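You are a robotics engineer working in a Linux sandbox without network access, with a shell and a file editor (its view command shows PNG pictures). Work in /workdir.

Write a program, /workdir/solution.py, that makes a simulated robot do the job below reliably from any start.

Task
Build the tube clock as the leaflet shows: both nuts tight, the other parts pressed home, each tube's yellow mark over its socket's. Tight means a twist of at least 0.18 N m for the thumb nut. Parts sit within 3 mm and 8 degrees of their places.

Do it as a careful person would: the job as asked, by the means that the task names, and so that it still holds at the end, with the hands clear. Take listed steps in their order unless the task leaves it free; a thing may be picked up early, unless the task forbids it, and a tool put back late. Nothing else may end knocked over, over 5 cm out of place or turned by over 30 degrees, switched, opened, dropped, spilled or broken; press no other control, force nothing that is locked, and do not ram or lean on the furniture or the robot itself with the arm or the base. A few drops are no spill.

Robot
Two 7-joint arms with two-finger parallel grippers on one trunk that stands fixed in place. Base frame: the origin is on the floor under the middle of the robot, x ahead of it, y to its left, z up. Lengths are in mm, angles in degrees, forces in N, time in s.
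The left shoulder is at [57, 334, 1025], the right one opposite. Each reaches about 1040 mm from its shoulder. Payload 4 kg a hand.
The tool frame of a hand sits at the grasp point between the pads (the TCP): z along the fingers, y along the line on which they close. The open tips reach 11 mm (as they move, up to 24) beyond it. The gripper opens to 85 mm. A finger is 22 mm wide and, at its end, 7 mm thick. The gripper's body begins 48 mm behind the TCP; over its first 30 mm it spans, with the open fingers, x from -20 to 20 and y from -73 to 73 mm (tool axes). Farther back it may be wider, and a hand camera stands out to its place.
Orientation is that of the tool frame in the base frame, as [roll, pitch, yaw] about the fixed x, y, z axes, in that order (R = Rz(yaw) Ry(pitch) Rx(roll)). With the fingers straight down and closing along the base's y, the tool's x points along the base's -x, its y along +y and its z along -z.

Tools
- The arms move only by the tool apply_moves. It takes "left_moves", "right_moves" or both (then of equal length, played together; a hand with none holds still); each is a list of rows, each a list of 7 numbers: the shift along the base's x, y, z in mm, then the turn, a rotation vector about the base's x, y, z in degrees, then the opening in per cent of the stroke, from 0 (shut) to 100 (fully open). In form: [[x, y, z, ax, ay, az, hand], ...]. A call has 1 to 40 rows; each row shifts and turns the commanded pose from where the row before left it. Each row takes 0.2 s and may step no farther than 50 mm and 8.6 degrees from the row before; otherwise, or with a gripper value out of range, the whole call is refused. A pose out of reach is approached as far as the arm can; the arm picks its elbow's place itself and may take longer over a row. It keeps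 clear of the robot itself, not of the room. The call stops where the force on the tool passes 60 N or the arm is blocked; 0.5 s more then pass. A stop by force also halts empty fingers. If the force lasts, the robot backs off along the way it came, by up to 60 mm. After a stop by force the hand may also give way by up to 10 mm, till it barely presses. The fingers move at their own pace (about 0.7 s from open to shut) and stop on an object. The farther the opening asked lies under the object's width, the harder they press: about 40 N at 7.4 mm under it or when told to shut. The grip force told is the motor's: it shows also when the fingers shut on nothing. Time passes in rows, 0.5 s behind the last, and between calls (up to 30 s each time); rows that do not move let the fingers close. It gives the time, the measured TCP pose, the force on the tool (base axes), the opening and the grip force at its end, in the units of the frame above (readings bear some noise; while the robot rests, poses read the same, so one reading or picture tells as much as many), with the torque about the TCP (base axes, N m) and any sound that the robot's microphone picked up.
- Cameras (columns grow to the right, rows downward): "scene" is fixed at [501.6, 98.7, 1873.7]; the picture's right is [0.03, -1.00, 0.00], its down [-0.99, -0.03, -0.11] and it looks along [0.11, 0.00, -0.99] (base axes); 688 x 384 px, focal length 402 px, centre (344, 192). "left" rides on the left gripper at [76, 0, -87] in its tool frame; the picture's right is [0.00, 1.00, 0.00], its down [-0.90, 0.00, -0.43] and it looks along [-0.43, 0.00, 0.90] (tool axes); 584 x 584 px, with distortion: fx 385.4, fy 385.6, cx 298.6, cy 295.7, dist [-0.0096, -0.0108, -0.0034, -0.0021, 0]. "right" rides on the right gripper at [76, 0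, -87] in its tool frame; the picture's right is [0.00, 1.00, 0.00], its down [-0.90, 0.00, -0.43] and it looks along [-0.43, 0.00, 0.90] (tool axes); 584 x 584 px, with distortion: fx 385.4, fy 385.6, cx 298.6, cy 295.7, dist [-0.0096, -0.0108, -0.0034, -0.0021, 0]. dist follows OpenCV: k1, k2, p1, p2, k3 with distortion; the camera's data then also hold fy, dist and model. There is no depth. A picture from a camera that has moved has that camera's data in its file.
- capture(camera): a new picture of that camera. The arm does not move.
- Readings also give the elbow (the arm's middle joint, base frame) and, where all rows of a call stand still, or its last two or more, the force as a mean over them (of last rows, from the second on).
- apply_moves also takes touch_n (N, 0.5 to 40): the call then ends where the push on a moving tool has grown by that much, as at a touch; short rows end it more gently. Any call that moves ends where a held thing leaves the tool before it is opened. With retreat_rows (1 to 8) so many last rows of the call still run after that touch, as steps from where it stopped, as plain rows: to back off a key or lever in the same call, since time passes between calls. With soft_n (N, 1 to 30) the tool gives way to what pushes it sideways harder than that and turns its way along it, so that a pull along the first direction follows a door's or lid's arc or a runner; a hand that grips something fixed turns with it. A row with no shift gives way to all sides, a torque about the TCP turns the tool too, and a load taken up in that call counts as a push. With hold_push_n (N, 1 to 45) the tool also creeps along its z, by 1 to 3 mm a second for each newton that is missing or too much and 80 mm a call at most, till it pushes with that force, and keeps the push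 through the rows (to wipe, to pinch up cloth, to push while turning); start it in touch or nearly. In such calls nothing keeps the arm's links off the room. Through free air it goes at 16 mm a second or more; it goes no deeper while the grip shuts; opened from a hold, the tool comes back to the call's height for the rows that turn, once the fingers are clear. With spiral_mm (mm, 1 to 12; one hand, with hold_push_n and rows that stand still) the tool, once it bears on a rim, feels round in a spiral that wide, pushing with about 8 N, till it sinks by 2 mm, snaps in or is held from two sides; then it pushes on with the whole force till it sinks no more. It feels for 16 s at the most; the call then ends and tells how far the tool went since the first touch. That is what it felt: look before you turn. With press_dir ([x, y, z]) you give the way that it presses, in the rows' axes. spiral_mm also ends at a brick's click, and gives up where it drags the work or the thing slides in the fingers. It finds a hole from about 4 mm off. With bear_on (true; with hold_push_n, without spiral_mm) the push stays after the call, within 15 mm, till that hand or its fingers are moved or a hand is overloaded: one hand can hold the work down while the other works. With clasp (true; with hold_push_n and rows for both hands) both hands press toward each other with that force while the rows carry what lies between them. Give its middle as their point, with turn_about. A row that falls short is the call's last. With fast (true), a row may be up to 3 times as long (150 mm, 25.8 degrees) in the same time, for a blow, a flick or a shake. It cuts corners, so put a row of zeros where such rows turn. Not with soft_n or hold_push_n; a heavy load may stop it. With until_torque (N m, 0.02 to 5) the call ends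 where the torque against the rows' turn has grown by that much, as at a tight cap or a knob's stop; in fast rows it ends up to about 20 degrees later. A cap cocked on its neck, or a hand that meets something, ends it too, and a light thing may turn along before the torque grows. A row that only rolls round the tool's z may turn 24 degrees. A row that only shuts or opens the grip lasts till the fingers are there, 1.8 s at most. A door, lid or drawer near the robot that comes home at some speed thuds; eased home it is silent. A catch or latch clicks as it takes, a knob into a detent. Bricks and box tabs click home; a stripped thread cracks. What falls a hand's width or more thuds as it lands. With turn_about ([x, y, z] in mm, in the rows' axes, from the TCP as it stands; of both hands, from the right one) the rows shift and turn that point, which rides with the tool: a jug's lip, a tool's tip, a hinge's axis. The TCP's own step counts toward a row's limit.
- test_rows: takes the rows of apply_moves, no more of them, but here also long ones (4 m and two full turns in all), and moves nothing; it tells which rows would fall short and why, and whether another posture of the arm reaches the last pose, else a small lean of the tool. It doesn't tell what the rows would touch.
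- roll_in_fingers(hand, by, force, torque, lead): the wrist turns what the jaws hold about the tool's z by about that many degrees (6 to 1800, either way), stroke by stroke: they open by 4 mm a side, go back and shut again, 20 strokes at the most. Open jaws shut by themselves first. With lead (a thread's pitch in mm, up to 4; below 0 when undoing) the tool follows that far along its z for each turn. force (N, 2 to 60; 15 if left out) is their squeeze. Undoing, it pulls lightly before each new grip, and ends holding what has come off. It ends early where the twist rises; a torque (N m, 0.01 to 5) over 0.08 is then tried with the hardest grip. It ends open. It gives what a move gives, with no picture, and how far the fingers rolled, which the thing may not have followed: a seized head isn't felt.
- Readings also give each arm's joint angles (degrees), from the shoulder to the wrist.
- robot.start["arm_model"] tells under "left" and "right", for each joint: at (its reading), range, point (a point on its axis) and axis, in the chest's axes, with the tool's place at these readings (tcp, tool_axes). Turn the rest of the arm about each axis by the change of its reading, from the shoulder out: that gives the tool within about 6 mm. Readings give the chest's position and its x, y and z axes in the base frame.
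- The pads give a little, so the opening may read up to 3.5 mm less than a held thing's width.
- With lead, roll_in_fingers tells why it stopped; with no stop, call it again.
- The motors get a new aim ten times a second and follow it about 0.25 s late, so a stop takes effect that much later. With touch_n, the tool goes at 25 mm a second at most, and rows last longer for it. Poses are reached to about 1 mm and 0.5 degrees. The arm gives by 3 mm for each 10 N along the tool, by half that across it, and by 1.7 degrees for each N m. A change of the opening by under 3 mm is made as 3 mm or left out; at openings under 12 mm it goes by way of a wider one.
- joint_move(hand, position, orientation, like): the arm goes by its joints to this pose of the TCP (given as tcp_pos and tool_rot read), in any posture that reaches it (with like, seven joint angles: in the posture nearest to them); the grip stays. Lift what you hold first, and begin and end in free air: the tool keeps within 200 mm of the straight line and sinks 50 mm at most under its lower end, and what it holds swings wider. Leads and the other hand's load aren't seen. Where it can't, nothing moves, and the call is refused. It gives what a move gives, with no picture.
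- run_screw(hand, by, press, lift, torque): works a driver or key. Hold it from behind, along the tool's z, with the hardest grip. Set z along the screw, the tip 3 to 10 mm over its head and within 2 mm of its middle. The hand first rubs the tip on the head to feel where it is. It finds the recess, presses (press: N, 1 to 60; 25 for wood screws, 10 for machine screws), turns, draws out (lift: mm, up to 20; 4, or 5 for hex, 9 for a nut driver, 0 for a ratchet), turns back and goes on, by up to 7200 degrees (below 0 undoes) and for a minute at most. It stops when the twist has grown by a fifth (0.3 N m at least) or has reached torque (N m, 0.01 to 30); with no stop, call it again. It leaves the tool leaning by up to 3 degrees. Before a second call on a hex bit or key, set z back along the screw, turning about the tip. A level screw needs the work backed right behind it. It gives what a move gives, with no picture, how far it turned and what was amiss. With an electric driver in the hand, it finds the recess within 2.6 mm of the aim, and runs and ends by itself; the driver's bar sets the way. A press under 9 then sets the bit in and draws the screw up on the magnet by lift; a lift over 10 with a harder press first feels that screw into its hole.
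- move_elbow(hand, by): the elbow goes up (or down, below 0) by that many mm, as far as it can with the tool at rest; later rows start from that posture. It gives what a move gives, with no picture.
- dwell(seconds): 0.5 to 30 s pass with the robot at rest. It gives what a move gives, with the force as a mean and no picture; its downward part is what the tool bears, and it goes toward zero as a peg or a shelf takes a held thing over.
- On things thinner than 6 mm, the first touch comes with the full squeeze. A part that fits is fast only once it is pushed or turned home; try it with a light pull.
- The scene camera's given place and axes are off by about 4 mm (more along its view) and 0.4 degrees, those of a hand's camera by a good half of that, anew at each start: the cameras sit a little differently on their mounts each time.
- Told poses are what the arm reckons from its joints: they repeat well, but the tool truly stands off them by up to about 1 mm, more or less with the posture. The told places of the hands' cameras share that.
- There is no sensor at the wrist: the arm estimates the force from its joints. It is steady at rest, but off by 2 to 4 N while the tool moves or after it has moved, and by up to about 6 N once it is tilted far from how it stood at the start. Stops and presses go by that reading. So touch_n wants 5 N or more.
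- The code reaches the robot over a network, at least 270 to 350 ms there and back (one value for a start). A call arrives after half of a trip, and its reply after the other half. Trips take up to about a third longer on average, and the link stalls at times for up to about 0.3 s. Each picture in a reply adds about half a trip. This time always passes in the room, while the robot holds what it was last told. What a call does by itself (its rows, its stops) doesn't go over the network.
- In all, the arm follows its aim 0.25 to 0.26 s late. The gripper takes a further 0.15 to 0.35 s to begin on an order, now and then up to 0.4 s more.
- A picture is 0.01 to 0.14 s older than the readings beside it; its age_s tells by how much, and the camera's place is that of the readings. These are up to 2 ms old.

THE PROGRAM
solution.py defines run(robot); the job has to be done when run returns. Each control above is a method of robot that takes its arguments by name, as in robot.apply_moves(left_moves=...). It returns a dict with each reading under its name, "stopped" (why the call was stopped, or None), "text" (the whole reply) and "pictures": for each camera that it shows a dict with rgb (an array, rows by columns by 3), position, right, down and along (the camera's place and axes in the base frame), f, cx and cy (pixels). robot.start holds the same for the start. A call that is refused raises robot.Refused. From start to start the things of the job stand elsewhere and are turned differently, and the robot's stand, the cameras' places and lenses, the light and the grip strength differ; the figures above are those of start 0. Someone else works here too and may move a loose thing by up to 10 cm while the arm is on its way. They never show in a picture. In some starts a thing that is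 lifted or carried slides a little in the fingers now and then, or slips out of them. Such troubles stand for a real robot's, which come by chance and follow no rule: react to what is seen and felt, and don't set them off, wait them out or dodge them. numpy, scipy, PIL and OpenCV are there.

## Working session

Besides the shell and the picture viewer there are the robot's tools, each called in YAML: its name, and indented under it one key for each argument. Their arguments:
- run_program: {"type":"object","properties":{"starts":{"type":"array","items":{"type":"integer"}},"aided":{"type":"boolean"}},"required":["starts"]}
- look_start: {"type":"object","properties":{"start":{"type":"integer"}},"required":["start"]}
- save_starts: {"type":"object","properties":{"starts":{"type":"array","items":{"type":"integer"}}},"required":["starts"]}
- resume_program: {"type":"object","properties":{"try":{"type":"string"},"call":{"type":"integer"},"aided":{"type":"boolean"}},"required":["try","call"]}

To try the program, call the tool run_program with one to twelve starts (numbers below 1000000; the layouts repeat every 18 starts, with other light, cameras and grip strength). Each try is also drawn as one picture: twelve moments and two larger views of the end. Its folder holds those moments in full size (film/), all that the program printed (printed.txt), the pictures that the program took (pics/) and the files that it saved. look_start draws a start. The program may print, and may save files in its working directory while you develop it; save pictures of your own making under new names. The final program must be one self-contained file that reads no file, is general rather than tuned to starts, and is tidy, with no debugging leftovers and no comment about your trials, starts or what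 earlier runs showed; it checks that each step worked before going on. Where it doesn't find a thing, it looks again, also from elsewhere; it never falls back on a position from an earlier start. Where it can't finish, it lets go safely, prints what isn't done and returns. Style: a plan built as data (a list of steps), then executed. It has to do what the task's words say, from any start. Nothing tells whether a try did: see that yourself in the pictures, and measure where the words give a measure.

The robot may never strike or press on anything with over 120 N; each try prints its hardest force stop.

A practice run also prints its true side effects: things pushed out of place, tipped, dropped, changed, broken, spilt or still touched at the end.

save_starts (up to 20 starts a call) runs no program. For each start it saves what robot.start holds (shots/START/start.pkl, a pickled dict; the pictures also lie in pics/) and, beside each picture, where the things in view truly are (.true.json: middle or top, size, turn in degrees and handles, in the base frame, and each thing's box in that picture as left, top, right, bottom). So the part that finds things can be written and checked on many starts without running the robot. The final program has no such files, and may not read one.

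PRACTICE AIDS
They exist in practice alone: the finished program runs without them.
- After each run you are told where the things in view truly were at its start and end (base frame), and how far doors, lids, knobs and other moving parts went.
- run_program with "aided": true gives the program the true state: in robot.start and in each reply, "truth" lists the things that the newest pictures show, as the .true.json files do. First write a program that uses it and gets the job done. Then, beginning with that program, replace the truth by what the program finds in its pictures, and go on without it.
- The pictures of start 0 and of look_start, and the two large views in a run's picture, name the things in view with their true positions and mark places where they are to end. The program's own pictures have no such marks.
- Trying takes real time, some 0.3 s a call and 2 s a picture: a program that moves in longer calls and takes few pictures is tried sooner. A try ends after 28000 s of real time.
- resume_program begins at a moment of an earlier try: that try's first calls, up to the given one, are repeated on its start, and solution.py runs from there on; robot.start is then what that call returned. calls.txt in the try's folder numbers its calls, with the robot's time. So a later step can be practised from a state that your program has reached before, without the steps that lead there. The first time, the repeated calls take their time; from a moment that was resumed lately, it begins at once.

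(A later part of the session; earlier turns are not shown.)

```bash
cd /workdir; sed -n 143,275p dev/src/j_job.py
```

```text
                watcher.follow(poses)
                return small(gap(watcher.measured, place), 30, 10)
        return False

    def views_of_seat(self, arm, step, T, watched):
        """The hand's picture of the step's part at T, and the watching hand's, which is set right by the base's edges."""
        base, views = self.world.base, [arm.look()]
        self.see_base(arm, views[0])
        hand = hand_hull(arm.width), arm.pose
        if watched and not arm.partner.parked():
            view = arm.partner.look()
            seen, met = fit_edges(base.shape, base.pose, [view], firmness([1.5] * 3 + [0.25] * 3), (7, 5, 3, 2, 2), 1.0,
                                  [hand, (SHAPES[step.kind], T)][:1 + bool(arm.part)])
            view.T = base.pose @ inv(seen) @ view.T
            for shape, pose in (hand, (self.world.assembly(step), base.pose)):
                view.screen(shape, pose, middle(step.kind, T))
            views += [view] if met > 0.3 else []
        return views

    # ------------------------------------------------------------ picking up

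    def fetch(self, route):
        """Picks up a loose part of the route's kind; gives the arm that holds it."""
        world = self.world
        things = world.strays(route.kind) or [thing for thing in world.loose if thing.kind == route.kind]
        ways = [(route.pick(thing.pose, world.room(thing)), thing) for thing in things]
        if not ways:
            raise Trouble(f"no {route.kind} is to be seen")
        pick, thing = min(ways, key=lambda way: min(way[0].cost, 99) + 20 * max(0.8 - way[1].sureness, 0))
        views, thing.sureness = [], 0.0
        for _ in range(7):
            if not pick.arm:
                pick, views = self.free(thing, route), []
            arm, width, last = pick.arm, route.holds.widths[pick.hold], pick
            self.park(arm.partner)
            arm.opening = min(width + 45, STROKE)
            aside = shift(*-40 * pick.tool[:3, 0] * (1, 1, 0) + 50 * UP) if not views else np.eye(4)
            self.travel(arm, self.clear_over(arm, aside @ shift(z=HOVER) @ pick.tool))
            views.append(arm.look())
            thing.pose, thing.sureness = world.locate(thing, views[-3:], 8)
            if thing.sureness < 0.55:
                world.bench.misled.append((thing.kind, middle(thing.kind, thing.pose)))
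                thing.sureness = 0.0
                raise Trouble(f"the {route.kind} isn't where it was")
            pick = route.pick(thing.pose, world.room(thing), last.tool)
            if len(views) > 1 and pick.arm is arm and small(gap(last.tool, pick.tool), 15, 20):
                return self.take(pick, thing, route.holds)
        raise Trouble(f"the {route.kind} can't be made out")

    def free(self, thing, route):
        """Looks closely at a part that seems hemmed in and pushes it into the open if it is; gives the way to pick it."""
        for _ in range(3):
            if not self.seek(thing):
                thing.sureness = 0.0
                raise Trouble(f"the {thing.kind} isn't where it was")
            room = self.world.room(thing)
            pick = route.pick(thing.pose, room)
            if pick.arm:
                return pick
            arm, start, end = shove(route, thing.pose, room, self.world.bench)
            self.park(arm.partner)
            arm.opening = 0
            self.travel(arm, self.clear_over(arm, shift(z=25) @ start))
            self.reach_down(arm, start, thing)
            arm.go(end, 5, touch_n=10)
            thing.pose = shift(*(arm.pose - start)[:2, 3]) @ thing.pose
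            arm.go(shift(*4 * unit(start[:3, 3] - end[:3, 3])) @ arm.pose, 4)
            arm.go(self.clear_over(arm, shift(z=HOVER) @ arm.pose), 10)
        raise Trouble(f"the {thing.kind} can't be freed")

    def reach_down(self, arm, tool, thing):
        """Lowers the fingers gently to the pose. If they meet something, it is noted for the next try."""
        if arm.go(tool, 5, touch_n=8):
            return
        if small(gap(arm.measured, tool), 3, 3):
            arm.go(shift(z=1.2) @ arm.pose, 2)
        elif not arm.go(tool, 3, touch_n=8) and not small(gap(arm.measured, tool), 3, 3):
            tips = Shape([box(8, about(side * (arm.width / 2 + 3.5), 2.5), (-1, 1), "black") for side in (-1, 1)])
            self.world.bumps.append((tips, arm.measured @ shift(z=tip_depth(arm.width))))
            arm.go(shift(z=30) @ arm.pose, 15)
            thing.sureness = 0.0
            raise Trouble(f"something is in the way of the fingers at the {thing.kind}")

    def take(self, pick, thing, holds):
        arm, world, stray = pick.arm, self.world, thing in self.world.strays(thing.kind)
        arm.opening = min(holds.widths[pick.hold] + pick.gape, STROKE)
        arm.go(self.clear_over(arm, shift(z=25) @ pick.tool), 15)
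        self.reach_down(arm, pick.tool, thing)
        if thing.kind == "nut" and world.on_stud(thing):
            self.unscrew(arm)
        arm.grip(0)
        world.loose.remove(thing)
        if thing.kind == "plate":
            supports = world.bench.footprint([(thing.shape, thing.pose)], 0)
            world.clutter[supports] = np.maximum(world.clutter[supports], thing.pose[2, 3])
        arm.part, arm.held, arm.flaw = thing, holds.widths[pick.hold], holds.flaws[pick.hold]
        deeper = min(gap(arm.measured, pick.tool)[:3] @ pick.tool[:3, 2], 3)
        arm.grasp, start = shift(z=deeper) @ inv(pick.tool) @ thing.pose, arm.pose
        if not self.gripping(arm, arm.held):
            self.let_go(arm, pick.gape)
            world.bench.misled.append((thing.kind, middle(thing.kind, thing.pose)))
            self.lose(thing.kind, thing.pose, f"the fingers missed the {thing.kind}")
        if not arm.go(arm.within_reach(shift(z=30) @ start), 8, **{"touch_n": 7} if stray else {}) and self.gripping(arm, arm.held):
            arm.go(start, 3)
            self.let_go(arm, pick.gape)
            world.loose.append(thing)
            raise Trouble(f"the {thing.kind} doesn't come away")
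        self.check_hold(arm)
        self.see_grasp(arm, arm.look())
        return arm

    def let_go(self, arm, gape):
        """Opens the fingers a little and lifts them off the part."""
        arm.part = None
        arm.grip(max(arm.held + gape, arm.width + 4))
        arm.go(self.clear_over(arm, shift(z=25) @ arm.pose), 8)

    # ------------------------------------------------------------ changing the hold

    def hand_over(self, giver, route, hold):
        """Passes the part to the other hand, unless it turns out to lie otherwise than thought; gives the arm that has it."""
        taker, part, planned = giver.partner, giver.part, giver.grasp
        tool, width = route.holds.tools[hold], route.holds.widths[hold]
        place = meeting(giver, part.kind, (inv(planned), tool), (giver.held, width), self.world.room())
        self.park(taker)
        self.travel(giver, place @ inv(planned))
        taker.opening = width + 40
        self.travel(taker, place @ tool @ shift(z=-110))
        taker.go(place @ tool @ shift(z=-50), 20)
        views = giver.look(), taker.look()
        self.check_hold(giver)
        self.see_grasp(giver, *views)
        goal = giver.pose @ giver.grasp @ tool
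```

```bash
cd /workdir; cat dev/src/h_plan.py dev/src/h_steps.py
```

```text
# ---------------------------------------------------------------- room for the hand

GAPE, RELEASE, GAPE_PRICES = 16.0, 7.0, {16.0: 0.0, 10.0: 0.4, 6.0: 1.4}


def hand_boxes(width):
    """The middles and half sizes of boxes that enclose the hand at this opening; the first six are the fingers."""
    tip, y = tip_depth(width), width / 2
    one_side = np.array([[(-11, y, tip - 38), (11, y + 7, tip)], [(-6.5, y + 7, tip - 42), (6.5, y + 13.3, tip - 6.5)],
                         [(-14, y + 1, tip - 58), (14, y + 15, tip - 39)], [(-14, y + 15, tip - 58), (14, y + 34, tip - 44)],
                         [(-20, 5, -90), (20, 58 + 0.19 * width, tip - 57)]])
    rest = [[(-20, -20, -100), (20, 20, -47)], [(-38, -42, -150), (38, 42, -97)], [(36, -14, -124), (99, 14, -84)],
            [(-58, -17, -125), (-30, 17, -86)], [(0, -48, -184), (84, 48, -132)], [(-46, -46, -350), (46, 46, -150)]]
    boxes = np.vstack([np.stack([one_side, one_side * (1, -1, 1)], 1).reshape(-1, 2, 3), rest])
    return boxes.mean(1), np.abs(boxes[:, 1] - boxes[:, 0]) / 2


def skin(middle, half, spacing):
    """Points all over a box."""
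    points = lattice(*(np.linspace(-1, 1, int(np.ceil(2 * h / spacing)) + 1) for h in half))
    return middle + half * points[np.abs(points).max(1) == 1]


@functools.lru_cache(None)
def hand_points(width):
    """Points on the fingers, and on the rest of the hand."""
    boxes = list(zip(*hand_boxes(width)))
    return np.vstack([skin(*b, 4.5) for b in boxes[:4]] + [skin(*b, 7) for b in boxes[4:6]]), \
        np.vstack([skin(*b, 15 if b[0][2] > -130 else 25) for b in boxes[6:]])


def hand_hull(width):
    """The boxes that enclose the hand, as a shape."""
    return Shape([box(*zip(middle - half, middle + half), "black", False) for middle, half in zip(*hand_boxes(width))])


def hands_apart(first, first_width, seconds, second_width):
    """The least gap between a hand at one pose and a hand at each of several others."""
    (a, half_a), (b, half_b) = hand_boxes(first_width), hand_boxes(second_width)
    relative = inv(first) @ seconds
    R, p = relative[:, :3, :3], relative[:, :3, 3]
    b_in_a, a_in_b = R @ b.T + p[..., None], R.transpose(0, 2, 1) @ (a.T - p[..., None])
    wide_b, wide_a = np.abs(R) @ half_b.T, np.abs(R).transpose(0, 2, 1) @ half_a.T
    gaps = np.full((len(seconds), len(a), len(b)), -np.inf)
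    for k in range(3):
        np.maximum(gaps, np.abs(b_in_a[:, k, None] - a[:, k, None]) - wide_b[:, k, None] - half_a[:, k, None], out=gaps)
        np.maximum(gaps, np.abs(a_in_b[:, k, :, None] - b[:, k]) - wide_a[:, k, :, None] - half_b[:, k], out=gaps)
    gaps[:, 6:] -= 4
    gaps[:, :, 6:] -= 4
    return gaps.reshape(len(seconds), -1).min(1)


class Room:
    """The free space over the bench, from the heights of the known things and the likely heights of the rest."""

    def __init__(self, known, clutter, posts):
        self.maps, self.widened = {"known": known, "all": np.maximum(known, clutter), "posts": posts}, {}

    def headroom(self, poses, points, margin, which="all"):
        """For each pose, how far its points stay above all that lies within the margin of them."""
        if (margin, which) not in self.widened:
            disc = np.hypot(*np.mgrid[-15:16, -15:16]) * CELL <= margin
            self.widened[margin, which] = cv2.dilate(self.maps[which].astype(np.float32), disc.astype(np.uint8))
        onto_map = np.diag([1 / CELL, 1 / CELL, 1, 1]) @ shift(*-BENCH[:, 0]) @ poses
        points = np.c_[points, np.ones(len(points))].T.astype(np.float32)
        row, column, z = onto_map[:, :3].transpose(1, 0, 2).astype(np.float32) @ points
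        return (z - cv2.remap(self.widened[margin, which], column, row, cv2.INTER_NEAREST, borderValue=0)).min(1)

    def crowding(self, poses, shut, opened):
        """What speaks against a hand that opens and shuts at these poses: 0 with ample room, inf if it would hit."""
        (fingers, body), tips = hand_points(round(min(opened, STROKE))), hand_points(round(shut))[0]
        fingers = np.vstack([fingers, tips[tips[:, 2] > 5]])
        cost = np.zeros(len(poses))
        for which, points, margin, height, price in (
                ("known", fingers, 0, -1, np.inf), ("known", body, 3, 2, np.inf),
                ("known", fingers, 2, 0.8, 1), ("known", body, 7, 4, 3),
                ("all", fingers, 2, 0.8, 8), ("all", body, 7, 4, 5), ("all", fingers, 4.5, 0.8, 0.8),
                ("all", fingers, 9, 0.8, 0.3), ("all", body, 16, 12, 0.6),
                ("all", body, 0, -15, 3), ("posts", body, 7, 4, 10), ("posts", body, 0, 0, 30), ("posts", fingers, 0, -10, 30)):
            left = np.flatnonzero(np.isfinite(cost))
            if len(left):
                cost[left[self.headroom(poses[left], points, margin, which) < height]] += price
        return cost


# ---------------------------------------------------------------- ways to hold a part

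ROUND, STANDING = ("nut", "knob", "lamp"), (*MODULES, "nut", "knob")
ALL_ROUND, SHAKY = range(0, 360, 15), 5.0
LEANS, FINE_LEANS = (*ALL_ROUND, -22.5, -7.5, 7.5, 22.5), (*ALL_ROUND, *(a + b for a in (0, 180) for b in (-26, -20, -7.5, 7.5, 20, 26)))


def grips(kind):
    """Where pads can hold a kind: turns about its z, width, half length and z span of the faces, aims and bites."""
    if kind in MODULES:
        _, length, width, _ = MODULES[kind]
        return [(turns, 2 * across, along, (0, 10), [5, 8], np.arange(-2.5, 8))
                for turns, across, along in (((0, 180), width, length), ((90, 270), length, width))]
    return {"plate": [((0, 180), 48, 30, (0, 4), [2], (1.5, 4, 6, 8, 10))],
            "nut": [(ALL_ROUND, NUT_WIDTH, 0, (5, 15), [10], (0, 2, 4, 6, 7.5))],
            "knob": [(ALL_ROUND, 21, 0, (0, 15.5), [8], (-1.5, -0.7, 0.5, 2.5, 4, 5.5, 8))],
            "lamp": [(ALL_ROUND, 11.2, 0, (8, 50), [24, 32, 40], (3.5, 10))],
            "tube": [(ALL_ROUND, 20.2, 0, (8, 19), [9, 13.5, 18], (3.5, 6, 8)),
                     (ALL_ROUND, 18, 0, (19, 59), [34, 41, 48], (3.5, 6, 8, 12)),
                     ((0, 180), 6, 5, (1, 8), [-5, -7], (3, 6)), ((90, 270), 11, 3, (1, 8), [-5, -7], (3, 6))]}[kind]


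def grip_flaw(kind, tool, width, half, span):
    """What speaks against a hold whose pads close along the part's y: little of the faces held, or off centre."""
    def on_pad(xs, zs):
        faces = lattice(xs, [0], zs)
        x, _, z = put(inv(tool), faces).T
        return faces, np.minimum(11 - np.abs(x), 18.75 - np.abs(z - tip_depth(width) + 18.75))
    on_peg = kind == "tube" and span[0] < 8
    if kind == "tube" and width < 20 and on_pad((-10, 0, 10) if on_peg else [0], np.arange(8, 19.1))[1].max() > -1.9:
        return np.inf
    faces, inside = on_pad(np.arange(-half, half + 0.1), np.arange(span[0] + 0.5, span[1]))
    held = np.clip(inside / (2 if half else 5), 0, 1)
    height = span[1] - span[0]
    enough = held.sum() / (height * min(20 if kind == "plate" else 15, 2 * half) if half else min(0.75 * height, 18))
    if enough < 0.3:
        return np.inf
    return 3 * max(1 - enough, 0) + 0.12 * abs(held @ faces[:, 0] / held.sum()) + 1.5 * on_peg


class Holds:
    """The ways to hold a kind of part: the tool's poses in its frame, with the widths and what speaks against them."""

    def __init__(self, kind):
        hull, table = Solid(SHAPES[kind].corners, "", False), []
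        for turns, width, half, span, aims, bites in grips(kind):
            fingers, body = hand_points(round(width))
            behind = np.vstack([fingers[fingers[:, 2] < tip_depth(width) - 40], body])
            for lean, aim, bite in itertools.product(FINE_LEANS if kind in MODULES else LEANS, aims, bites):
                tool = shift(z=aim) @ turn("y", 180 + lean) @ shift(z=bite - tip_depth(width))
                flaw = grip_flaw(kind, tool, width, half, span)
                if np.isfinite(flaw) and hull.distance(put(tool, behind)).min() > 2:
                    table += [(turn("z", spin) @ tool, width, flaw, len(table)) for spin in turns]
        for bite, roll in itertools.product((4, 6), (-90, 90)) if kind == "tube" else ():
            end_to_end = shift(z=35) @ turn("y", 90) @ turn("z", roll) @ shift(z=bite - tip_depth(70))
            table += [(turn("z", spin) @ end_to_end, 70, 3.0, len(table)) for spin in ALL_ROUND]
        for above, side in itertools.product((1.0, 3.8), (-90, 90)) if kind == "tube" else ():
            pinch = shift(z=13.5) @ turn("y", side) @ shift(z=-above - tip_depth(20))
            table += [(turn("z", spin) @ pinch, 20.2, SHAKY + above, len(table)) for spin in ALL_ROUND]
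        self.tools, self.widths, self.flaws, self.families = map(np.array, zip(*table))


HOLDS = functools.lru_cache(None)(Holds)


def downward(yaw=0.0, lean=0.0):
    """The tool pointing down, with its camera towards the yaw and its fingers leaning that way."""
    return turn("z", yaw) @ turn("y", -lean) @ frame(np.diag([1.0, -1, -1]))


def tilt(poses):
    """How far the tool is from pointing straight down, in degrees."""
    return np.degrees(np.arccos(np.clip(-poses[..., 2, 2], -1, 1)))


def reach_cost(arm, room, poses, widths, gape, steepest):
    """What speaks against working at these poses with the fingers that much wider than the widths."""
    cost = np.where(tilt(poses) > steepest, np.inf, arm.strain(poses) + (tilt(poses) / 35) ** 2)
    for width in np.unique(widths):
        some = np.flatnonzero(np.isfinite(cost) & (widths == width))
        cost[some] += room.crowding(poses[some], width, width + gape)
    return cost


def levelled(kind, T):
    """The pose of a round part, turned a little about its axis so that one of its holds closes level."""
    if kind not in (*ROUND, "tube") or abs(T[2, 2]) > 0.995:
        return T
    return T @ turn("z", (np.degrees(np.arctan2(T[2, 1], T[2, 0])) + 7.5) % 15 - 7.5)


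def best(costs, count):
    order = np.argsort(costs)[:count]
    return order[np.isfinite(costs[order])]


def resting(kind):
    """The attitudes in which a part stays put on the mat, or rocks upright, each with its lowest point at z = 0."""
    on_side = [turn("x", 90) @ turn("z", roll) for roll in range(45, 316, 15)]
    on_end = [np.eye(4), turn("x", 180), *(turn("x", 25) @ turn("z", spin) for spin in ALL_ROUND)]
    ways = {"plate": [np.eye(4)], "nut": on_end, "knob": on_end, "lamp": on_side,
            "tube": on_side}.get(kind) or [turn("x", roll) for roll in (0, 90, 180, 270)]
    return np.array([shift(z=-put(way, SHAPES[kind].corners)[:, 2].min()) @ way for way in ways])


def laying(ways, tools, widths, least):
    """For each hold and each resting attitude, what speaks against laying the part down that way."""
    ups = ways[:, 2, :3] @ tools[:, :3, :3]
    clear = tools[:, :3, 3] @ ways[:, 2, :3].T + ways[:, 2, 3]
    for width in np.unique(widths):
        middles, halves = map(np.vstack, zip(hand_boxes(width), hand_boxes(min(width + GAPE, STROKE))))
        some = widths == width
        clear[some] += (ups[some] @ middles.T - np.abs(ups[some]) @ halves.T).min(-1)
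    slant = np.degrees(np.arccos(np.clip(-ups[..., 2], -1, 1)))
    return np.where((clear > least) & (slant < 53), (slant / 45) ** 2, np.inf)


def anyhow(arm):
    """An attitude in which to lay the held part down: one that it rests in, or else the one with the least fall."""
    ways = resting(arm.part.kind)
    costs = laying(ways, inv(arm.grasp)[None], np.array([arm.held]), -1.0)[0]
    if np.isfinite(costs).any():
        return ways[costs.argmin()]
    points = np.vstack([arm.part.shape.corners, put(inv(arm.grasp), np.vstack(hand_points(round(arm.held))))])
    ways = [downward(0, lean) @ frame(arm.grasp[:3, :3]) for lean in range(-50, 51, 10)]
    ways = [shift(z=-put(way, points)[:, 2].min()) @ way for way in ways]
    return min(ways, key=lambda way: middle(arm.part.kind, way)[2])


Pick = collections.namedtuple("Pick", "cost arm hold tool gape")


class Route:
    """The cheapest way for a part to its seat: straight there, from hand to hand, or laid down and taken anew."""

    HAND_OVER, SET_DOWN, DETOUR = 4.0, 4.5, 13.0

    def __init__(self, arms, kind, goal, room, laid=0):
        self.arms, self.kind, self.goal, self.room, self.holds = arms, kind, goal, room, HOLDS(kind)
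        holds, seats, self.ways = self.holds, {}, resting(kind)
        for arm in arms:
            costs = self.seating(arm, goal @ holds.tools, holds.widths)
            if kind in ROUND:
                costs = np.array(ndimage.minimum(costs, holds.families, holds.families))
            seats[arm] = costs + holds.flaws ** 2
        lying = laying(self.ways, holds.tools, holds.widths, 0.8)
        self.anew = np.full(len(self.ways), np.inf if kind == "plate" else self.DETOUR * (1 + laid))
        self.upright = {arm: (lying[:, 0] + holds.flaws + seats[arm]).min() for arm in arms}
        if kind in STANDING:
            standing = self.ways[:, 2, 2] > 0.9
            self.anew[standing] = self.SET_DOWN * (1 + laid) + min(self.upright.values()) + 20 * (1 - self.ways[standing, 2, 2])
        self.onward = {arm: holds.flaws + np.minimum(seats[arm], (lying + self.anew).min(1)) for arm in arms}

    def seating(self, arm, poses, widths):
        cost = reach_cost(arm, self.room, poses, widths, RELEASE, 4 if self.kind == "nut" else 48)
        cost += arm.strain(shift(z=25) @ poses) / 4
        if self.kind == "tube":
            eyes = unit((poses[:, :3, :3] @ MOUNT[:3, 3] + poses[:, :3, 3] - self.goal[:3, 3]) @ self.goal[:3, :2])
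            cost += np.clip(eyes[:, 1] + 0.55, 0, 0.7) + 3 * (widths > 19)
        return cost

    def seat_now(self, arm, tool, width):
        """The cost of seating the part from this hold, and its turn about its own z in the seat."""
        spins = np.array([turn("z", spin) for spin in (range(0, 360, 10) if self.kind in ROUND else [0])])
        costs = self.seating(arm, self.goal @ spins @ tool, np.full(len(spins), width))
        return costs.min(), spins[costs.argmin()]

    def passing(self, tool, width, some, least=1.5):
        """What speaks against passing the part from this hold to each of some holds of the table."""
        tools, widths = self.holds.tools[some], self.holds.widths[some]
        facing = -tools[:, :3, 2] @ tool[:3, 2]
        apart = np.where((facing > -0.35) & (widths < 60), 99.0, 0.0)
        for other in np.unique(widths):
            for gape in (0, GAPE):
                left = np.flatnonzero((widths == other) & (apart > least))
                if len(left):
                    gaps = hands_apart(tool, min(width + gape, STROKE), tools[left], other + gape)
                    apart[left] = np.minimum(apart[left], gaps)
        cost = self.HAND_OVER + 0.3 * np.clip(8 - apart, 0, None) + 4 * np.clip(-facing, 0, None)
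        return np.where(apart > least, cost, np.inf)

    def hand_over(self, arm, tool, width, twice=False, limit=np.inf):
        """The cost from here on if the other hand takes the part, and the hold in which it does."""
        holds, onward = self.holds, self.onward[arm.partner]
        useful = np.where(onward < min(limit - self.HAND_OVER, self.DETOUR), onward, np.inf)
        some = np.flatnonzero(holds.flaws < 0.6)[::11] if twice else best(useful, 400 if self.kind == "tube" else 1500)
        costs = self.passing(tool, width, some) + (holds.flaws[some] if twice else onward[some])
        if twice:
            some, costs = some[best(costs, 50)], costs[best(costs, 50)]
            for n, k in enumerate(some):
                costs[n] += self.hand_over(arm.partner, holds.tools[k], holds.widths[k], limit=limit - costs[n])[0]
                limit = min(limit, costs[n])
        return (costs.min(), some[costs.argmin()]) if len(some) else (np.inf, None)

    def next_move(self, arm, tool, width, flaw):
        """What to do with a part in this hold, and the detail of it."""
        seating, spin = self.seat_now(arm, tool, width)
        lying = laying(self.ways, tool[None], np.array([width]), -1.0)[0] + self.anew
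        moves = [(seating + flaw ** 2, "seat", spin), (lying.min(), "lay down", self.ways[lying.argmin()])]
        for twice in (False, True) if flaw < SHAKY else ():
            cost, hold = self.hand_over(arm, tool, width, twice, min(move[0] for move in moves))
            moves.append((cost, "pass", hold))
        cost, move, detail = min(moves, key=lambda move: move[0])
        return (move, detail) if np.isfinite(cost) else ("lay down", anyhow(arm))

    def pick(self, T, room, favoured=None):
        """The best way to take the part from the pose T. A favoured tool pose is kept if it can be."""
        holds, poses, found = self.holds, levelled(self.kind, T) @ self.holds.tools, (np.inf, None, None)
        extra = 6 * np.abs(poses[:, 2, 1]) * (self.kind in (*ROUND, "tube"))
        if favoured is not None:
            extra += 0.5 * np.linalg.norm(poses[:, :3, :3] - favoured[:3, :3], axis=(1, 2))
        gapes = {arm: np.array([reach_cost(arm, room, poses, holds.widths, gape, 62) + price
                                for gape, price in GAPE_PRICES.items()]) for arm in self.arms}
        costs = {arm: gapes[arm].min(0) + extra for arm in self.arms}
        for arm in self.arms:
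            k = (costs[arm] + self.onward[arm]).argmin()
            found = min(found, (costs[arm][k] + self.onward[arm][k], arm, k), key=lambda way: way[0])
        for twice, count in ((False, 90), (True, 4)):
            for arm in self.arms:
                order = best(costs[arm] + holds.flaws, len(poses))
                if self.kind in ROUND:
                    order = order[np.sort(np.unique(holds.families[order], return_index=True)[1])]
                for k in order[:count]:
                    cost = costs[arm][k] + holds.flaws[k]
                    if cost + self.HAND_OVER * (1 + twice) < found[0] and holds.flaws[k] < SHAKY:
                        cost += self.hand_over(arm, holds.tools[k], holds.widths[k], twice, found[0] - cost)[0]
                        found = min(found, (cost, arm, k), key=lambda way: way[0])
        cost, arm, k = found
        return Pick(cost, arm, k, poses[k], list(GAPE_PRICES)[gapes[arm][:, k].argmin()]) if arm else Pick(*found, None, 0)


def in_free_air(room, T, width, least):
    """Whether a hand at this pose, and as it backs off from it, stays that far above all things."""
    return room.headroom(np.array([T, T @ shift(z=-60)]), np.vstack(hand_points(round(min(width + GAPE, STROKE)))), 24).min() > least


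def meeting(giver, kind, tools, widths, room):
    """Where the part is to be as it passes between these two holds: low down, and easy for both arms."""
    across = unit(tools[0][:3, 2] - tools[1][:3, 2])
    square = frame(axes_zy((0, -giver.side, 0), UP) @ axes_zy(across, (0.37, 0.53, 0.76)).T) @ shift(*-SHAPES[kind].centre)
    slants, places = lattice((-25, 0, 25), (-20, 0, 20), ALL_ROUND), lattice((570, 640), (-150, -50, 50), (870, 910, 960, 1020))
    turns = np.array([turn("z", a) @ turn("x", b) @ turn("y", c) @ square for a, b, c in slants])
    poses = (np.array([shift(*place) for place in places])[:, None] @ turns).reshape(-1, 4, 4)
    cost = np.add.outer(places[:, 2] / 150, np.abs(slants[:, :2]).sum(1) / 150).ravel()
    for arm, tool in zip((giver, giver.partner), tools):
        cost += arm.strain(poses @ tool, 2) + arm.strain(poses @ tool @ shift(z=-60), 2)
        cost += np.abs(arm.posture(poses @ tool)[0][:, 6] - arm.joints[6]) / 900
    for k in best(cost, 2000):
        if all(in_free_air(room, poses[k] @ tool, width, 40) for tool, width in zip(tools, widths)):
            return poses[k]
    raise Trouble("the hands can't meet")


def vantages(arm, kind, T, tools, width, base, room):
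    """Poses, best first, from which a free hand sees a part at T while the other hand works at the poses 'tools'."""
    sights = lattice((190, 225, 260, 300, 360, 430), (18, 30, 44), ALL_ROUND)
    cameras = np.array([shift(*put(T, (0, 0, 15))) @ turn("z", yaw) @ turn("y", 90 + dip) @ shift(z=-far) for far, dip, yaw in sights])
    poses = (cameras[:, None] @ np.array([turn("z", roll) @ inv(MOUNT) for roll in range(0, 360, 30)])).reshape(-1, 4, 4)
    wrists = poses[:, :3, 3] - WRIST_TO_TCP * poses[:, :3, 2]
    aside = arm.side * (wrists[:, 1] - put(tools[0], (0, 0, -WRIST_TO_TCP))[1])
    cost = arm.strain(poses, 2) + np.abs(arm.posture(poses)[0][:, 6] - arm.joints[6]) / 400 + (tilt(poses) / 90) ** 2
    cost[(wrists[:, 0] < 230) | (aside < 130) | (tilt(poses) > 75)] = np.inf
    left = np.flatnonzero(np.isfinite(cost))
    if not len(left):
        return []
    apart = np.min([hands_apart(tool, width + RELEASE, poses[left], STROKE) for tool in tools], 0)
    cost[left[(apart < 24) | (room.headroom(poses[left], np.vstack(hand_points(STROKE)), 22) < 15)]] = np.inf
    poses, cost = poses.reshape(len(sights), -1, 4, 4), cost.reshape(len(sights), -1)
    rolls, own = cost.argmin(1), unit(T[:3, 3] - (tools[0] @ MOUNT)[:3, 3])
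    cost = cost.min(1) + sights[:, 0] / 200 + 1.5 * np.abs(cameras[:, :3, 2] @ own)
    cost += 6 * np.clip(0.85 - cameras[:, :3, 2] @ T[:3, 1], 0, 0.6) * (kind == "tube")
    some, screens = best(cost, 40), [(hand_hull(width), tools[0]), base]
    for k in some:
        eye = cameras[k, :3, 3]
        for shape, weight in ((SHAPES[kind], 3), (MARK, 3 * (kind == "tube"))):
            points = put(T, shape.outline(put(inv(T), eye), 2.0)[0])
            cost[k] += weight * hidden(points, eye, screens).mean()
    return [poses[k, rolls[k]] for k in some[np.argsort(cost[some])]]


def shove(route, T, room, bench):
    """A push by the shut fingers that frees a hemmed-in part: the arm, and the tool's poses at its start and end."""
    shape, runs, pushes = SHAPES[route.kind], np.arange(0, 150, 10), []
    body, centre = put(T, shape.corners), put(T, shape.centre)
    core = shape.centre + 0.7 * (shape.corners - shape.centre)
    for yaw in range(0, 360, 5):
        way, across = turn("z", yaw)[:3, :2].T
        if route.kind in ("tube", "lamp") and abs(way @ T[:3, 2]) < 0.9:
            continue
        moves = np.array([shift(*run * way) for run in runs])
        level = bench.ground[bench.cells(centre + (runs[:, None] + 10) * way)] == bench.ground[bench.cells(centre)]
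        free = np.cumprod(level & (room.headroom(shift(*12 * way) @ moves @ T, core, 0) > 0)) > 0
        rear = body[body @ way < (body @ way).min() + 4].mean(0)
        behind = (*(rear - 20 * way)[:2], body[:, 2].min() + 3 + tip_depth(0))
        for arm, aside, roll in itertools.product(route.arms, range(-8, 9, 2), (-90, 90)):
            start = shift(*behind + aside * across) @ downward(yaw + roll)
            costs = np.maximum.accumulate(reach_cost(arm, room, moves @ start, 0 * runs, 0, 10)) + abs(aside) / 5
            pushes += [(costs[k] + runs[k] / 50, arm, start, runs[k] * way) for k in range(3, len(runs), 2) if free[k]]
    found, tried = (np.inf, None), []
    for cost, arm, start, move in sorted(pushes, key=lambda push: push[0]):
        if cost < min(found[0] - 5, 12) and len(tried) < 14 and all(np.linalg.norm(move - other) > 15 for other in tried):
            tried.append(move)
            cost += route.pick(shift(*move - 12 * unit(move)) @ T, room).cost
            found = min(found, (cost, arm, start, shift(*move) @ start), key=lambda push: push[0])
    if np.isinf(found[0]):
        raise Trouble(f"the {route.kind} lies where the fingers can't get at it")
    return found[1:]
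# ---------------------------------------------------------------- the plan

# fit: how the part is fixed; place: where its foot ends, in the base's frame;
# entry: how far above that it meets the base if it is off centre; catch: how far above that if it is not.
Step = collections.namedtuple("Step", "name kind fit place entry catch")
PLAN = [*(Step(f"{kind} module", kind, "press", (MODULES[kind][0], REAR_Y, 32.2), 6.0, 1.8) for kind in MODULES),
        Step("cover plate", "plate", "lay", (0.0, REAR_Y, 58.3), 16.7, 0.0),
        *(Step(f"thumb nut {n}", "nut", "screw", (x, REAR_Y, PLATE_TOP), 12.7, 6.0) for n, x in enumerate(POST_XS, 1)),
        *(Step(f"knob {n}", "knob", "press", (x, REAR_Y, 64.2), 10.7, 2.5) for n, x in enumerate(SHAFT_XS, 1)),
        *(Step(f"lamp {n}", "lamp", "press", (x, SOCKET_Y, 32.2), 8.0, 2.0) for n, x in enumerate(LAMP_XS, 1)),
        *(Step(f"tube {n}", "tube", "press", (x, SOCKET_Y, 32.2), 8.0, 2.0) for n, x in enumerate(TUBE_XS, 1))]
```

```bash
cd /workdir; cat dev/lib.py; cat dev/test_route.py; cat dev/t_hard.py; ls -la /tmp/*.pk | head -60
```

```text
import glob,pickle,sys,os,json,time
for _f in sorted(glob.glob('/workdir/dev/src/*.py')): exec(compile(open(_f).read(),_f,'exec'))
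np.set_printoptions(suppress=True,precision=2,linewidth=170)
SHAPES['base']=BASE; LOOKS['base']=Looks(BASE)
def loadviews(R):
    cams=pickle.load(open(R+'/cams.pk','rb')); V={}
    for n,T in cams.items():
        v=View(pickle.load(open(f'{R}/{n}.pkl','rb'))['pic'],T)
        v.free[340:,:180]=0; v.free[340:,410:]=0; v.free[530:]=0
        V[n]=v
    return V
def ortho(v,T,xr,yr,z,s=5,grid=10):
    X,Y=np.meshgrid(np.arange(xr[0],xr[1],1/s),np.arange(yr[1],yr[0],-1/s))
    im=cv2.remap(v.rgb,v.pixel(put(T,np.dstack([X,Y,X*0+z]))).astype(np.float32),None,cv2.INTER_CUBIC)[:,:,::-1].copy()
    im=(255*(im/255.)**0.7).astype(np.uint8)
    for x in range(int(np.ceil(xr[0]/grid))*grid,xr[1],grid):
        for y in range(int(np.ceil(yr[0]/grid))*grid,yr[1],grid):
            cv2.drawMarker(im,(int((x-xr[0])*s),int((yr[1]-y)*s)),(255,0,255),0,5)
        cv2.putText(im,str(x),(int((x-xr[0])*s)-8,12),0,0.4,(0,255,255))
    for y in range(int(np.ceil(yr[0]/grid))*grid,yr[1],grid): cv2.putText(im,str(y),(0,int((yr[1]-y)*s)+4),0,0.4,(0,255,255))
    return im
def overlay(v,items,s=3,pad=12,box=None,gamma=0.7,sp=0.8,size=None):
    P=[]
    for sh,T in items:
        p,_=sh.outline(put(inv(T),v.eye),sp); P.append(v.pixel(put(T,p)))
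    P=np.vstack(P)
    if box is None:
        lo=np.clip(P.min(0)-pad,0,560).astype(int); hi=np.clip(P.max(0)+pad,24,584).astype(int)
        if size: 
            c=(lo+hi)//2; h=max(hi-lo)//2; lo=c-h; hi=c+h; s=size/(2*h)
    else: lo,hi=np.array(box[:2]),np.array(box[2:])
    M=np.array([[s,0,-lo[0]*s],[0,s,-lo[1]*s]],float)
    im=cv2.warpAffine(v.rgb,M,tuple(np.rint((hi-lo)*s).astype(int)),flags=cv2.INTER_CUBIC)[:,:,::-1]
    im=(255*(im/255.)**gamma).astype(np.uint8)
    for q in (P-lo)*s: 
        x,y=int(round(q[0])),int(round(q[1]))
        if 0<=x<im.shape[1] and 0<=y<im.shape[0]: im[y,x]=(255,0,255)
    return im[::-1,::-1].copy()
def tile(ims,cols,name='/workdir/pics/a.png'):
    H=max(i.shape[0] for i in ims);W=max(i.shape[1] for i in ims);n=(len(ims)+cols-1)//cols
    M=np.zeros((n*H,min(cols,len(ims))*W,3),np.uint8)
    for k,i in enumerate(ims): M[k//cols*H:k//cols*H+i.shape[0],k%cols*W:k%cols*W+i.shape[1]]=i
    cv2.imwrite(name,M)
from scipy.spatial import cKDTree
def anchor(sh,pts):
    """each outline point as a mix of two corners"""
    a,b=sh.edges[:,0],sh.edges[:,1]; d=b-a; L=(d*d).sum(1)
    t=np.clip(np.einsum('nek,ek->ne',pts[:,None]-a,d)/L,0,1)
    e=np.linalg.norm(a+t[...,None]*d-pts[:,None],axis=2).argmin(1)
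    # corner indices within the owning solid
    own=np.concatenate([[k]*len(s.edges) for k,s in enumerate(sh.solids)]).astype(int); off=np.r_[0,np.cumsum([len(s.points) for s in sh.solids])]
    ia=np.array([off[own[k]]+np.linalg.norm(sh.solids[own[k]].points-a[k],axis=1).argmin() for k in e],int)
    ib=np.array([off[own[k]]+np.linalg.norm(sh.solids[own[k]].points-b[k],axis=1).argmin() for k in e],int)
    return ia,ib,t[np.arange(len(pts)),e][:,None]
def paramfit(build,par,free,obs,poses,pose_sig,view_sig=(.3,.3,.3,.05,.05,.05),reaches=(6,4,3,2,2,2),sp=1.5,verbose=True):
    """obs: list of (view, pose index). poses: list of 4x4. pose_sig: 6 sigmas (step prior)"""
    par=dict(par); poses=list(poses); nf=len(free); dv=np.zeros((len(obs),6)); T0=[v.T.copy() for v,_ in obs]; P0=list(poses)
    for reach in reaches:
        sh=build(par); D=[(build({**par,k:par[k]+0.01}).corners-sh.corners)/0.01 for k in free]
        N=nf+6*len(poses)+6*len(obs); H=np.zeros((N,N)); g=np.zeros(N); rs=[]
        for n,(v,pi) in enumerate(obs):
            T=poses[pi]; p,al=sh.outline(put(inv(T),v.eye),sp)
            W,uv,nr,w=edge_matches(v,put(T,p),al@T[:3,:3].T,reach)
            if len(W)<5: continue
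            ia,ib,t=anchor(sh,put(inv(T),W)); u0=v.pixel(W)
            G=np.stack([((v.pixel(W+0.01*e)-u0)*nr).sum(1)/0.01 for e in np.eye(3)],1)
            r=((uv-u0)*nr).sum(1); w=w/(1+(r/(0.25*reach))**2)**2/0.5**2/4; rs.append(r[w>0.1])
            J=np.zeros((len(W),N))
            for k,d in enumerate(D): J[:,k]=(G*((d[ia]*(1-t)+d[ib]*t)@T[:3,:3].T)).sum(1)
            o=nf+6*pi; J[:,o:o+3]=G; J[:,o+3:o+6]=np.radians(np.cross(W-T[:3,3],G))
            o=nf+6*len(poses)+6*n; J[:,o:o+3]=-G; J[:,o+3:o+6]=-np.radians(np.cross(W-v.eye,G))
            H+=J.T@(J*w[:,None]); g+=J.T@(w*r)
        sig=np.r_[np.full(nf,2.),np.tile(pose_sig,len(poses)),np.tile(view_sig,len(obs))]
        x0=np.r_[np.zeros(nf),np.concatenate([gap(a,b) for a,b in zip(P0,poses)]),dv.ravel()]
        C=np.linalg.inv(H+np.diag(sig**-2.)); x=C@(g-x0/sig**2)
        for k,name in enumerate(free): par[name]+=x[k]
        poses=[nudged(T,x[nf+6*i:nf+6*i+6]) for i,T in enumerate(poses)]
        dv+=x[nf+6*len(poses):].reshape(-1,6)
        for (v,_),T,d in zip(obs,T0,dv): v.T=nudged(T,d)
    if verbose:
        print('med',np.median(np.abs(np.concatenate(rs))).round(3),' '.join('%s=%.2f(%.2f)'%(k,par[k],np.sqrt(C[i,i])) for i,k in enumerate(free)))
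        for a,b in zip(P0,poses): print('  pose moved',gap(a,b))
    return par,poses
def loadrun(R):
    V={}
    for pre in 'LR':
        fs=sorted(glob.glob(f'{R}/{pre}[0-9]*.pkl')); pics=[pickle.load(open(f,'rb'))['pic'] for f in fs]
        if not fs: continue
        X,met=find_mount(pics,85.1); print(pre,gap(MOUNT,X),round(met,2))
        for f,p in zip(fs,pics):
            v=View(p); v.T=v.told@inv(MOUNT)@X; v.free[340:,:190]=0; v.free[340:,410:]=0; v.free[530:]=0; V[f[-7:-4]]=v
    return V
class Stub:
    def __init__(s,start): s.start=start
def survey_run(n):
    R=glob.glob(f'/workdir/runs/0[01][019]_start{n}')[0]
    rb=Stub(pickle.load(open(R+'/start.pkl','rb'))); arms={h:Arm(rb,h) for h in ('left','right')}
    P=[pickle.load(open(f,'rb')) for f in sorted(glob.glob(R+'/c*.pkl'))]
    S,C=[],[]
    for h,a in arms.items():
        ps=[p for p in P if p['hand']==h]; k=8 if h=='left' else 6
        f=f'{R}/mount_{h}.npy'
        if not os.path.exists(f): np.save(f,find_mount([p['pic'] for p in ps[:k]],85.1))
        a.mount=np.load(f); recast(a,[p['pic'] for p in ps[:k]])
        for i,p in enumerate(ps): (S if i<k else C).append((a,p))
    return arms,S,C,pickle.load(open(R+'/truth.pk','rb'))
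def crop(v,c,half=22,size=220,gamma=.7,items=()):
    uv=v.pixel(np.array(c,float)); h=half*v.K[0,0]/np.linalg.norm(np.array(c)-v.eye); s=size/(2*h); lo=uv-h
    im=cv2.warpAffine(v.rgb,np.array([[s,0,-lo[0]*s],[0,s,-lo[1]*s]]),(size,size),flags=cv2.INTER_CUBIC)[:,:,::-1]
    im=(255*(im/255.)**gamma).astype(np.uint8)
    for sh,T in items:
        p,_=sh.outline(put(inv(T),v.eye),1.0)
        for q in np.rint((v.pixel(put(T,p))-lo)*s).astype(int):
            if 0<=q[0]<size and 0<=q[1]<size: im[q[1],q[0]]=(255,0,255)
    return im
def load_world(n):
    d,base,cl,loose=pickle.load(open(f'/tmp/world{n}.pk','rb')); w=World(); w.bench=Bench.__new__(Bench); w.bench.misled=[]; w.bench.__dict__.update(d); w.bench.mat=Solid(d['mat'],'mat')
    w.base,(w.clutter,w.posts),w.loose=Thing('base',base),cl,[Thing(*t) for t in loose]; return w
def run_views(R,ns=None,state=None):
    """views of a run, with the mounts of its state file"""
    R=glob.glob('/workdir/runs/'+R+('' if R[-1]=='/' else '*'))[0]; st=pickle.load(open(state or sorted(glob.glob(R+'/s[0-9]*.pk'))[0],'rb')); arms={}
    for d in st['arms']:
        a=Arm.__new__(Arm); a.__dict__.update(d); arms[a.name]=a
        if 'cast' not in d: recast(a,[p['pic'] for p in (pickle.load(open(f,'rb')) for f in sorted(glob.glob(R+'/c[0-9]*.pkl'))[:14]) if p['hand']==a.name])
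    V={}
    for n in ns or [int(f[-7:-4]) for f in sorted(glob.glob(R+'/c[0-9]*.pkl'))]:
        p=pickle.load(open(R+'/c%03d.pkl'%n,'rb')); a=arms[p['hand']]; a.width=p['w']; V[n]=a.view(p['pic']); V[n].truth=p['truth']; V[n].hand=p['hand']; V[n].width=p['w']
    return V
def notes(R):
    out=[]; R=glob.glob('/workdir/runs/'+R)[0]
    with open(R+'/notes.pk','rb') as f:
        while True:
            try: out.append(pickle.load(f))
            except EOFError: return out
def label(im,t): cv2.putText(im,str(t),(3,13),0,0.45,(0,255,255)); return im
def recast(a,pics):
    a.cast=np.ones(3); a.width=85.1
    a.cast=np.median([colour_gain(a.view(p).bench,np.ones(3),((0.7,0.17,0.2),(0.5,0.1,0.12),(0.35,0.08,0.1))) for p in pics],0)
def restore(st,robot=None):
    job=Job.__new__(Job); job.arms=[]; w=job.world=World(); w.__dict__.update(st['world'])
    for d in st['arms']:
        a=Arm(Stub(st['start']),d['name']); a.__dict__.update({k:v for k,v in d.items() if k not in('limits','berth')}); a.robot=robot; a.part=a.part and Thing(*a.part); job.arms.append(a)
    job.arms[0].partner,job.arms[1].partner=job.arms[::-1]
    w.bench=Bench.__new__(Bench); w.bench.misled=[]; w.bench.__dict__.update(st['bench']); w.bench.mat=Solid(st['bench']['mat'],'mat')
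    w.bumps=[(Shape([Solid(p,'black') for p in ps]),T) for ps,T in st.get('bumps',[])]
    w.loose=[Thing(*t) for t in st['loose']]; w.seated={s:st['seated'][s.name] for s in PLAN if s.name in st['seated']}; w.base=Thing('base',st.get('base',w.base)); w.rebuild(); w.posts=w.bench.ground if w.posts is None else w.posts
    job.fast={s for s in PLAN if s.name in st.get('fast',st['seated'])}
    return job
def job_of(R,n): return restore(pickle.load(open(glob.glob('/workdir/runs/'+R)[0]+'/s%03d.pk'%n,'rb')))
exec(open('/workdir/dev/lib.py').read())
for n in map(int,sys.argv[1:]):
    t0=time.time()
    R=glob.glob(f'/workdir/runs/0[01][019]_start{n}')[0]
    rb=Stub(pickle.load(open(R+'/start.pkl','rb'))); arms=[Arm(rb,'left'),Arm(rb,'right')]; arms[0].partner,arms[1].partner=arms[::-1]
    w=load_world(n); s=''; hard=[]; vs=''
    w.base.pose=frame(turn('z',-90)[:3,:3],(min(w.base.pose[0,3],690),w.base.pose[1,3],762))
    for t in w.loose:
        t.pose=w.facing(t.kind,t.pose)
        if t.kind!='rack' and t.kind!='lamp':
            u=put(t.pose,t.shape.hull); f=(u[:,2]-w.rest(t.kind)[w.bench.cells(u)]).min()
            if f<4: t.pose=shift(z=-f)@t.pose
    for st in PLAN:
        r=Route(arms,st.kind,w.seat(st),w.room(step=st))
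        c=[(*r.pick(t.pose,w.room(t)),t) for t in w.loose if t.kind==st.kind]
        cost,arm,k,_,gape,t=min(c,key=lambda x:x[0]); s+=' %s'%st.kind[:2]
        if cost>9: hard.append((st.kind,t.pose,cost,w.room(t).maps))
        w.loose.remove(t)
        if arm is None:
            s+='!!!%s'%middle(t.kind,t.pose)[:2].astype(int); t1=time.time()
            try: a_,A,B=shove(r,t.pose,w.room(t),w.bench); s+='push%s%s(%ds)'%(A[:3,3].round(),(B-A)[:2,3].round(),time.time()-t1)
            except Trouble: s+='NOPUSH'
        else:
          H=r.holds; s+='%.0f:%s%.0f'%(cost,arm.name[0].upper(),tilt(levelled(t.kind,t.pose)@H.tools[k]))
          s+={16:'',10:'g',6:'G'}[gape]+('p' if H.widths[k]<11.1 else 'e' if H.widths[k]==70 else 'PINCH' if H.flaws[k]>5 else '')
          for _ in range(5):
            m,d=r.next_move(arm,H.tools[k],H.widths[k],H.flaws[k])
            if m=='seat':
                s+='/%.0f'%tilt(H.tools[k]); P=w.seat(st)@shift(z=st.entry+6)@d; tl=P@H.tools[k]; t1=time.time(); arm.partner.joints[6]=20
                V=vantages(arm.partner,st.kind,P,[tl,shift(z=-14)@tl,shift(z=60)@tl],H.widths[k],(w.assembly(),w.base.pose),w.room())
                e=(V[0]@MOUNT)[:3,3]-P[:3,3] if V else None; vs+=' %s%s'%(st.kind[0],'%s%.0f/%.0f/%.0f'%(arm.partner.name[0].upper(),np.degrees(np.arctan2(-e[1],-e[0])),90-angle(e,UP),tilt(V[0])) if V else 'NONE'); break
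            if m=='pass':
                M=meeting(arm,t.kind,(H.tools[k],H.tools[d]),(H.widths[k],H.widths[d]),w.room()); arm=arm.partner; k=d; s+='>'+arm.name[0].upper()
                if M[2,3]>945: s+='^'
            else: s+='_' if d[2,2]>0.9 else '~'; break
        w.seated[st]=np.eye(4); w.rebuild()
        if cost<1.5 or st.kind=='tube' and cost<6.5: s=s[:s.rindex(' '+st.kind[:2])]+' .'
    pickle.dump(hard,open(f'/tmp/hard{n}.pk','wb'))
    print(n-18,round(time.time()-t0),s,'\n     ',vs if os.environ.get('V') else vs.count('NONE'),flush=True)
exec(open('/workdir/dev/lib.py').read())
for n in map(int,sys.argv[1:]):
    R=glob.glob(f'/workdir/runs/0[01][019]_start{n}')[0]
    rb=Stub(pickle.load(open(R+'/start.pkl','rb'))); arms=[Arm(rb,'left'),Arm(rb,'right')]
    for kind,P,cost,maps in pickle.load(open(f'/tmp/hard{n}.pk','rb')):
        if cost<17.5: continue
        room=Room(maps['known'],maps['all']); H=HOLDS(kind); poses=levelled(kind,P)@H.tools; print('L%d'%(n-18),kind,middle(kind,P).round(),'ax',P[:3,2],'cost %.0f'%cost)
        st=np.min([a.strain(poses) for a in arms],0); ok=np.isfinite(st)&(tilt(poses)<62); rows=[]
        for w in np.unique(H.widths):
            k=np.flatnonzero(ok&(H.widths==w))
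            if not len(k): continue
            f,b=hand_points(round(min(w+6,85))); tips=hand_points(round(w))[0]; f=np.vstack([f,tips[tips[:,2]>5]])
            h=np.array([room.headroom(poses[k],p,m,wh) for p,m,wh in ((f,0,'known'),(f,2,'known'),(b,3,'known'),(f,2,'all'),(b,7,'all'))]).T
            for j in np.argsort(-np.minimum(np.minimum(h[:,0],h[:,2]),2)-0.01*np.minimum(h[:,3:].min(1),2)+tilt(poses[k])/1e4)[:1]: print('    w',w,'n',len(k),'tilt %.0f'%tilt(poses[k[j]]),'flaw %.1f'%H.flaws[k[j]],h[j].round(1))
-rw-r--r-- 1 agent agent     5314 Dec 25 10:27 /tmp/cand18.pk
-rw-r--r-- 1 agent agent     5314 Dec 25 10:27 /tmp/cand19.pk
-rw-r--r-- 1 agent agent     5496 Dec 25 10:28 /tmp/cand20.pk
-rw-r--r-- 1 agent agent     5496 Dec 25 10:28 /tmp/cand21.pk
-rw-r--r-- 1 agent agent     5496 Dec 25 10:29 /tmp/cand22.pk
-rw-r--r-- 1 agent agent     5496 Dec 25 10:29 /tmp/cand23.pk
-rw-r--r-- 1 agent agent     5314 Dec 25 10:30 /tmp/cand24.pk
-rw-r--r-- 1 agent agent     5496 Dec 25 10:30 /tmp/cand25.pk
-rw-r--r-- 1 agent agent     5314 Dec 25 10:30 /tmp/cand26.pk
-rw-r--r-- 1 agent agent     5496 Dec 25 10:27 /tmp/cand27.pk
-rw-r--r-- 1 agent agent     5496 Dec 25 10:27 /tmp/cand28.pk
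-rw-r--r-- 1 agent agent     5496 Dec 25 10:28 /tmp/cand29.pk
-rw-r--r-- 1 agent agent     5496 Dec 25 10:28 /tmp/cand30.pk
-rw-r--r-- 1 agent agent     5132 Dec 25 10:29 /tmp/cand31.pk
-rw-r--r-- 1 agent agent     5314 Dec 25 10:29 /tmp/cand32.pk
-rw-r--r-- 1 agent agent     5496 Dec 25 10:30 /tmp/cand33.pk
-rw-r--r-- 1 agent agent     5314 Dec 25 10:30 /tmp/cand34.pk
-rw-r--r-- 1 agent agent     5132 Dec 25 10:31 /tmp/cand35.pk
-rw-r--r-- 1 agent agent  9425895 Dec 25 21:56 /tmp/hard18.pk
-rw-r--r-- 1 agent agent  6732809 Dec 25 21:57 /tmp/hard19.pk
-rw-r--r-- 1 agent agent  9425889 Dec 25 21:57 /tmp/hard20.pk
-rw-r--r-- 1 agent agent        5 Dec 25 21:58 /tmp/hard21.pk
-rw-r--r-- 1 agent agent  6732803 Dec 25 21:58 /tmp/hard22.pk
-rw-r--r-- 1 agent agent 17505153 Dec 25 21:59 /tmp/hard23.pk
-rw-r--r-- 1 agent agent  6732803 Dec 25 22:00 /tmp/hard24.pk
-rw-r--r-- 1 agent agent  9425895 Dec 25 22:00 /tmp/hard25.pk
-rw-r--r-- 1 agent agent  6732807 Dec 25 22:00 /tmp/hard26.pk
-rw-r--r-- 1 agent agent  4039716 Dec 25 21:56 /tmp/hard27.pk
-rw-r--r-- 1 agent agent 12118984 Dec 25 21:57 /tmp/hard28.pk
-rw-r--r-- 1 agent agent  4039716 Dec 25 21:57 /tmp/hard29.pk
-rw-r--r-- 1 agent agent        5 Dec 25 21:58 /tmp/hard30.pk
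-rw-r--r-- 1 agent agent  9425896 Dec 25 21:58 /tmp/hard31.pk
-rw-r--r-- 1 agent agent  6732803 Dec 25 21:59 /tmp/hard32.pk
-rw-r--r-- 1 agent agent  9425893 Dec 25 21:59 /tmp/hard33.pk
-rw-r--r-- 1 agent agent  4039716 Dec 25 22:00 /tmp/hard34.pk
-rw-r--r-- 1 agent agent 12118981 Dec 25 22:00 /tmp/hard35.pk
-rw-r--r-- 1 agent agent  4376208 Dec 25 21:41 /tmp/lv026_start10.pk
-rw-r--r-- 1 agent agent  4376208 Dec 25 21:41 /tmp/lv026_start11.pk
-rw-r--r-- 1 agent agent  4376208 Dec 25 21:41 /tmp/lv026_start14.pk
-rw-r--r-- 1 agent agent  4376208 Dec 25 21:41 /tmp/lv026_start8.pk
-rw-r--r-- 1 agent agent  4376208 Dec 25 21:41 /tmp/lv027_start5.pk
-rw-r--r-- 1 agent agent  4376208 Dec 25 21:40 /tmp/lv029_start1.pk
-rw-r--r-- 1 agent agent  4376208 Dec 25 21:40 /tmp/lv029_start12.pk
-rw-r--r-- 1 agent agent  4376208 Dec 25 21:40 /tmp/lv029_start16.pk
-rw-r--r-- 1 agent agent  4376208 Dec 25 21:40 /tmp/lv029_start17.pk
-rw-r--r-- 1 agent agent  4376208 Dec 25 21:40 /tmp/lv029_start2.pk
-rw-r--r-- 1 agent agent  4376208 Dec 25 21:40 /tmp/lv029_start3.pk
-rw-r--r-- 1 agent agent  4376208 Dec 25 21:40 /tmp/lv029_start4.pk
-rw-r--r-- 1 agent agent  4376208 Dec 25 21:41 /tmp/lv029_start6.pk
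-rw-r--r-- 1 agent agent  4376208 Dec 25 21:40 /tmp/lv029_start7.pk
-rw-r--r-- 1 agent agent  4376208 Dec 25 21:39 /tmp/lv18.pk
-rw-r--r-- 1 agent agent  4376208 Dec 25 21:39 /tmp/lv19.pk
-rw-r--r-- 1 agent agent  4376208 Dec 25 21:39 /tmp/lv20.pk
-rw-r--r-- 1 agent agent  4376208 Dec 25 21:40 /tmp/lv21.pk
-rw-r--r-- 1 agent agent  4376208 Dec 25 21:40 /tmp/lv22.pk
-rw-r--r-- 1 agent agent  4376208 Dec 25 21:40 /tmp/lv23.pk
-rw-r--r-- 1 agent agent  4376208 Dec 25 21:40 /tmp/lv24.pk
-rw-r--r-- 1 agent agent  4376208 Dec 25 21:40 /tmp/lv25.pk
-rw-r--r-- 1 agent agent  4376208 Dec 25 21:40 /tmp/lv26.pk
-rw-r--r-- 1 agent agent  4376208 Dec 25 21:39 /tmp/lv27.pk
```

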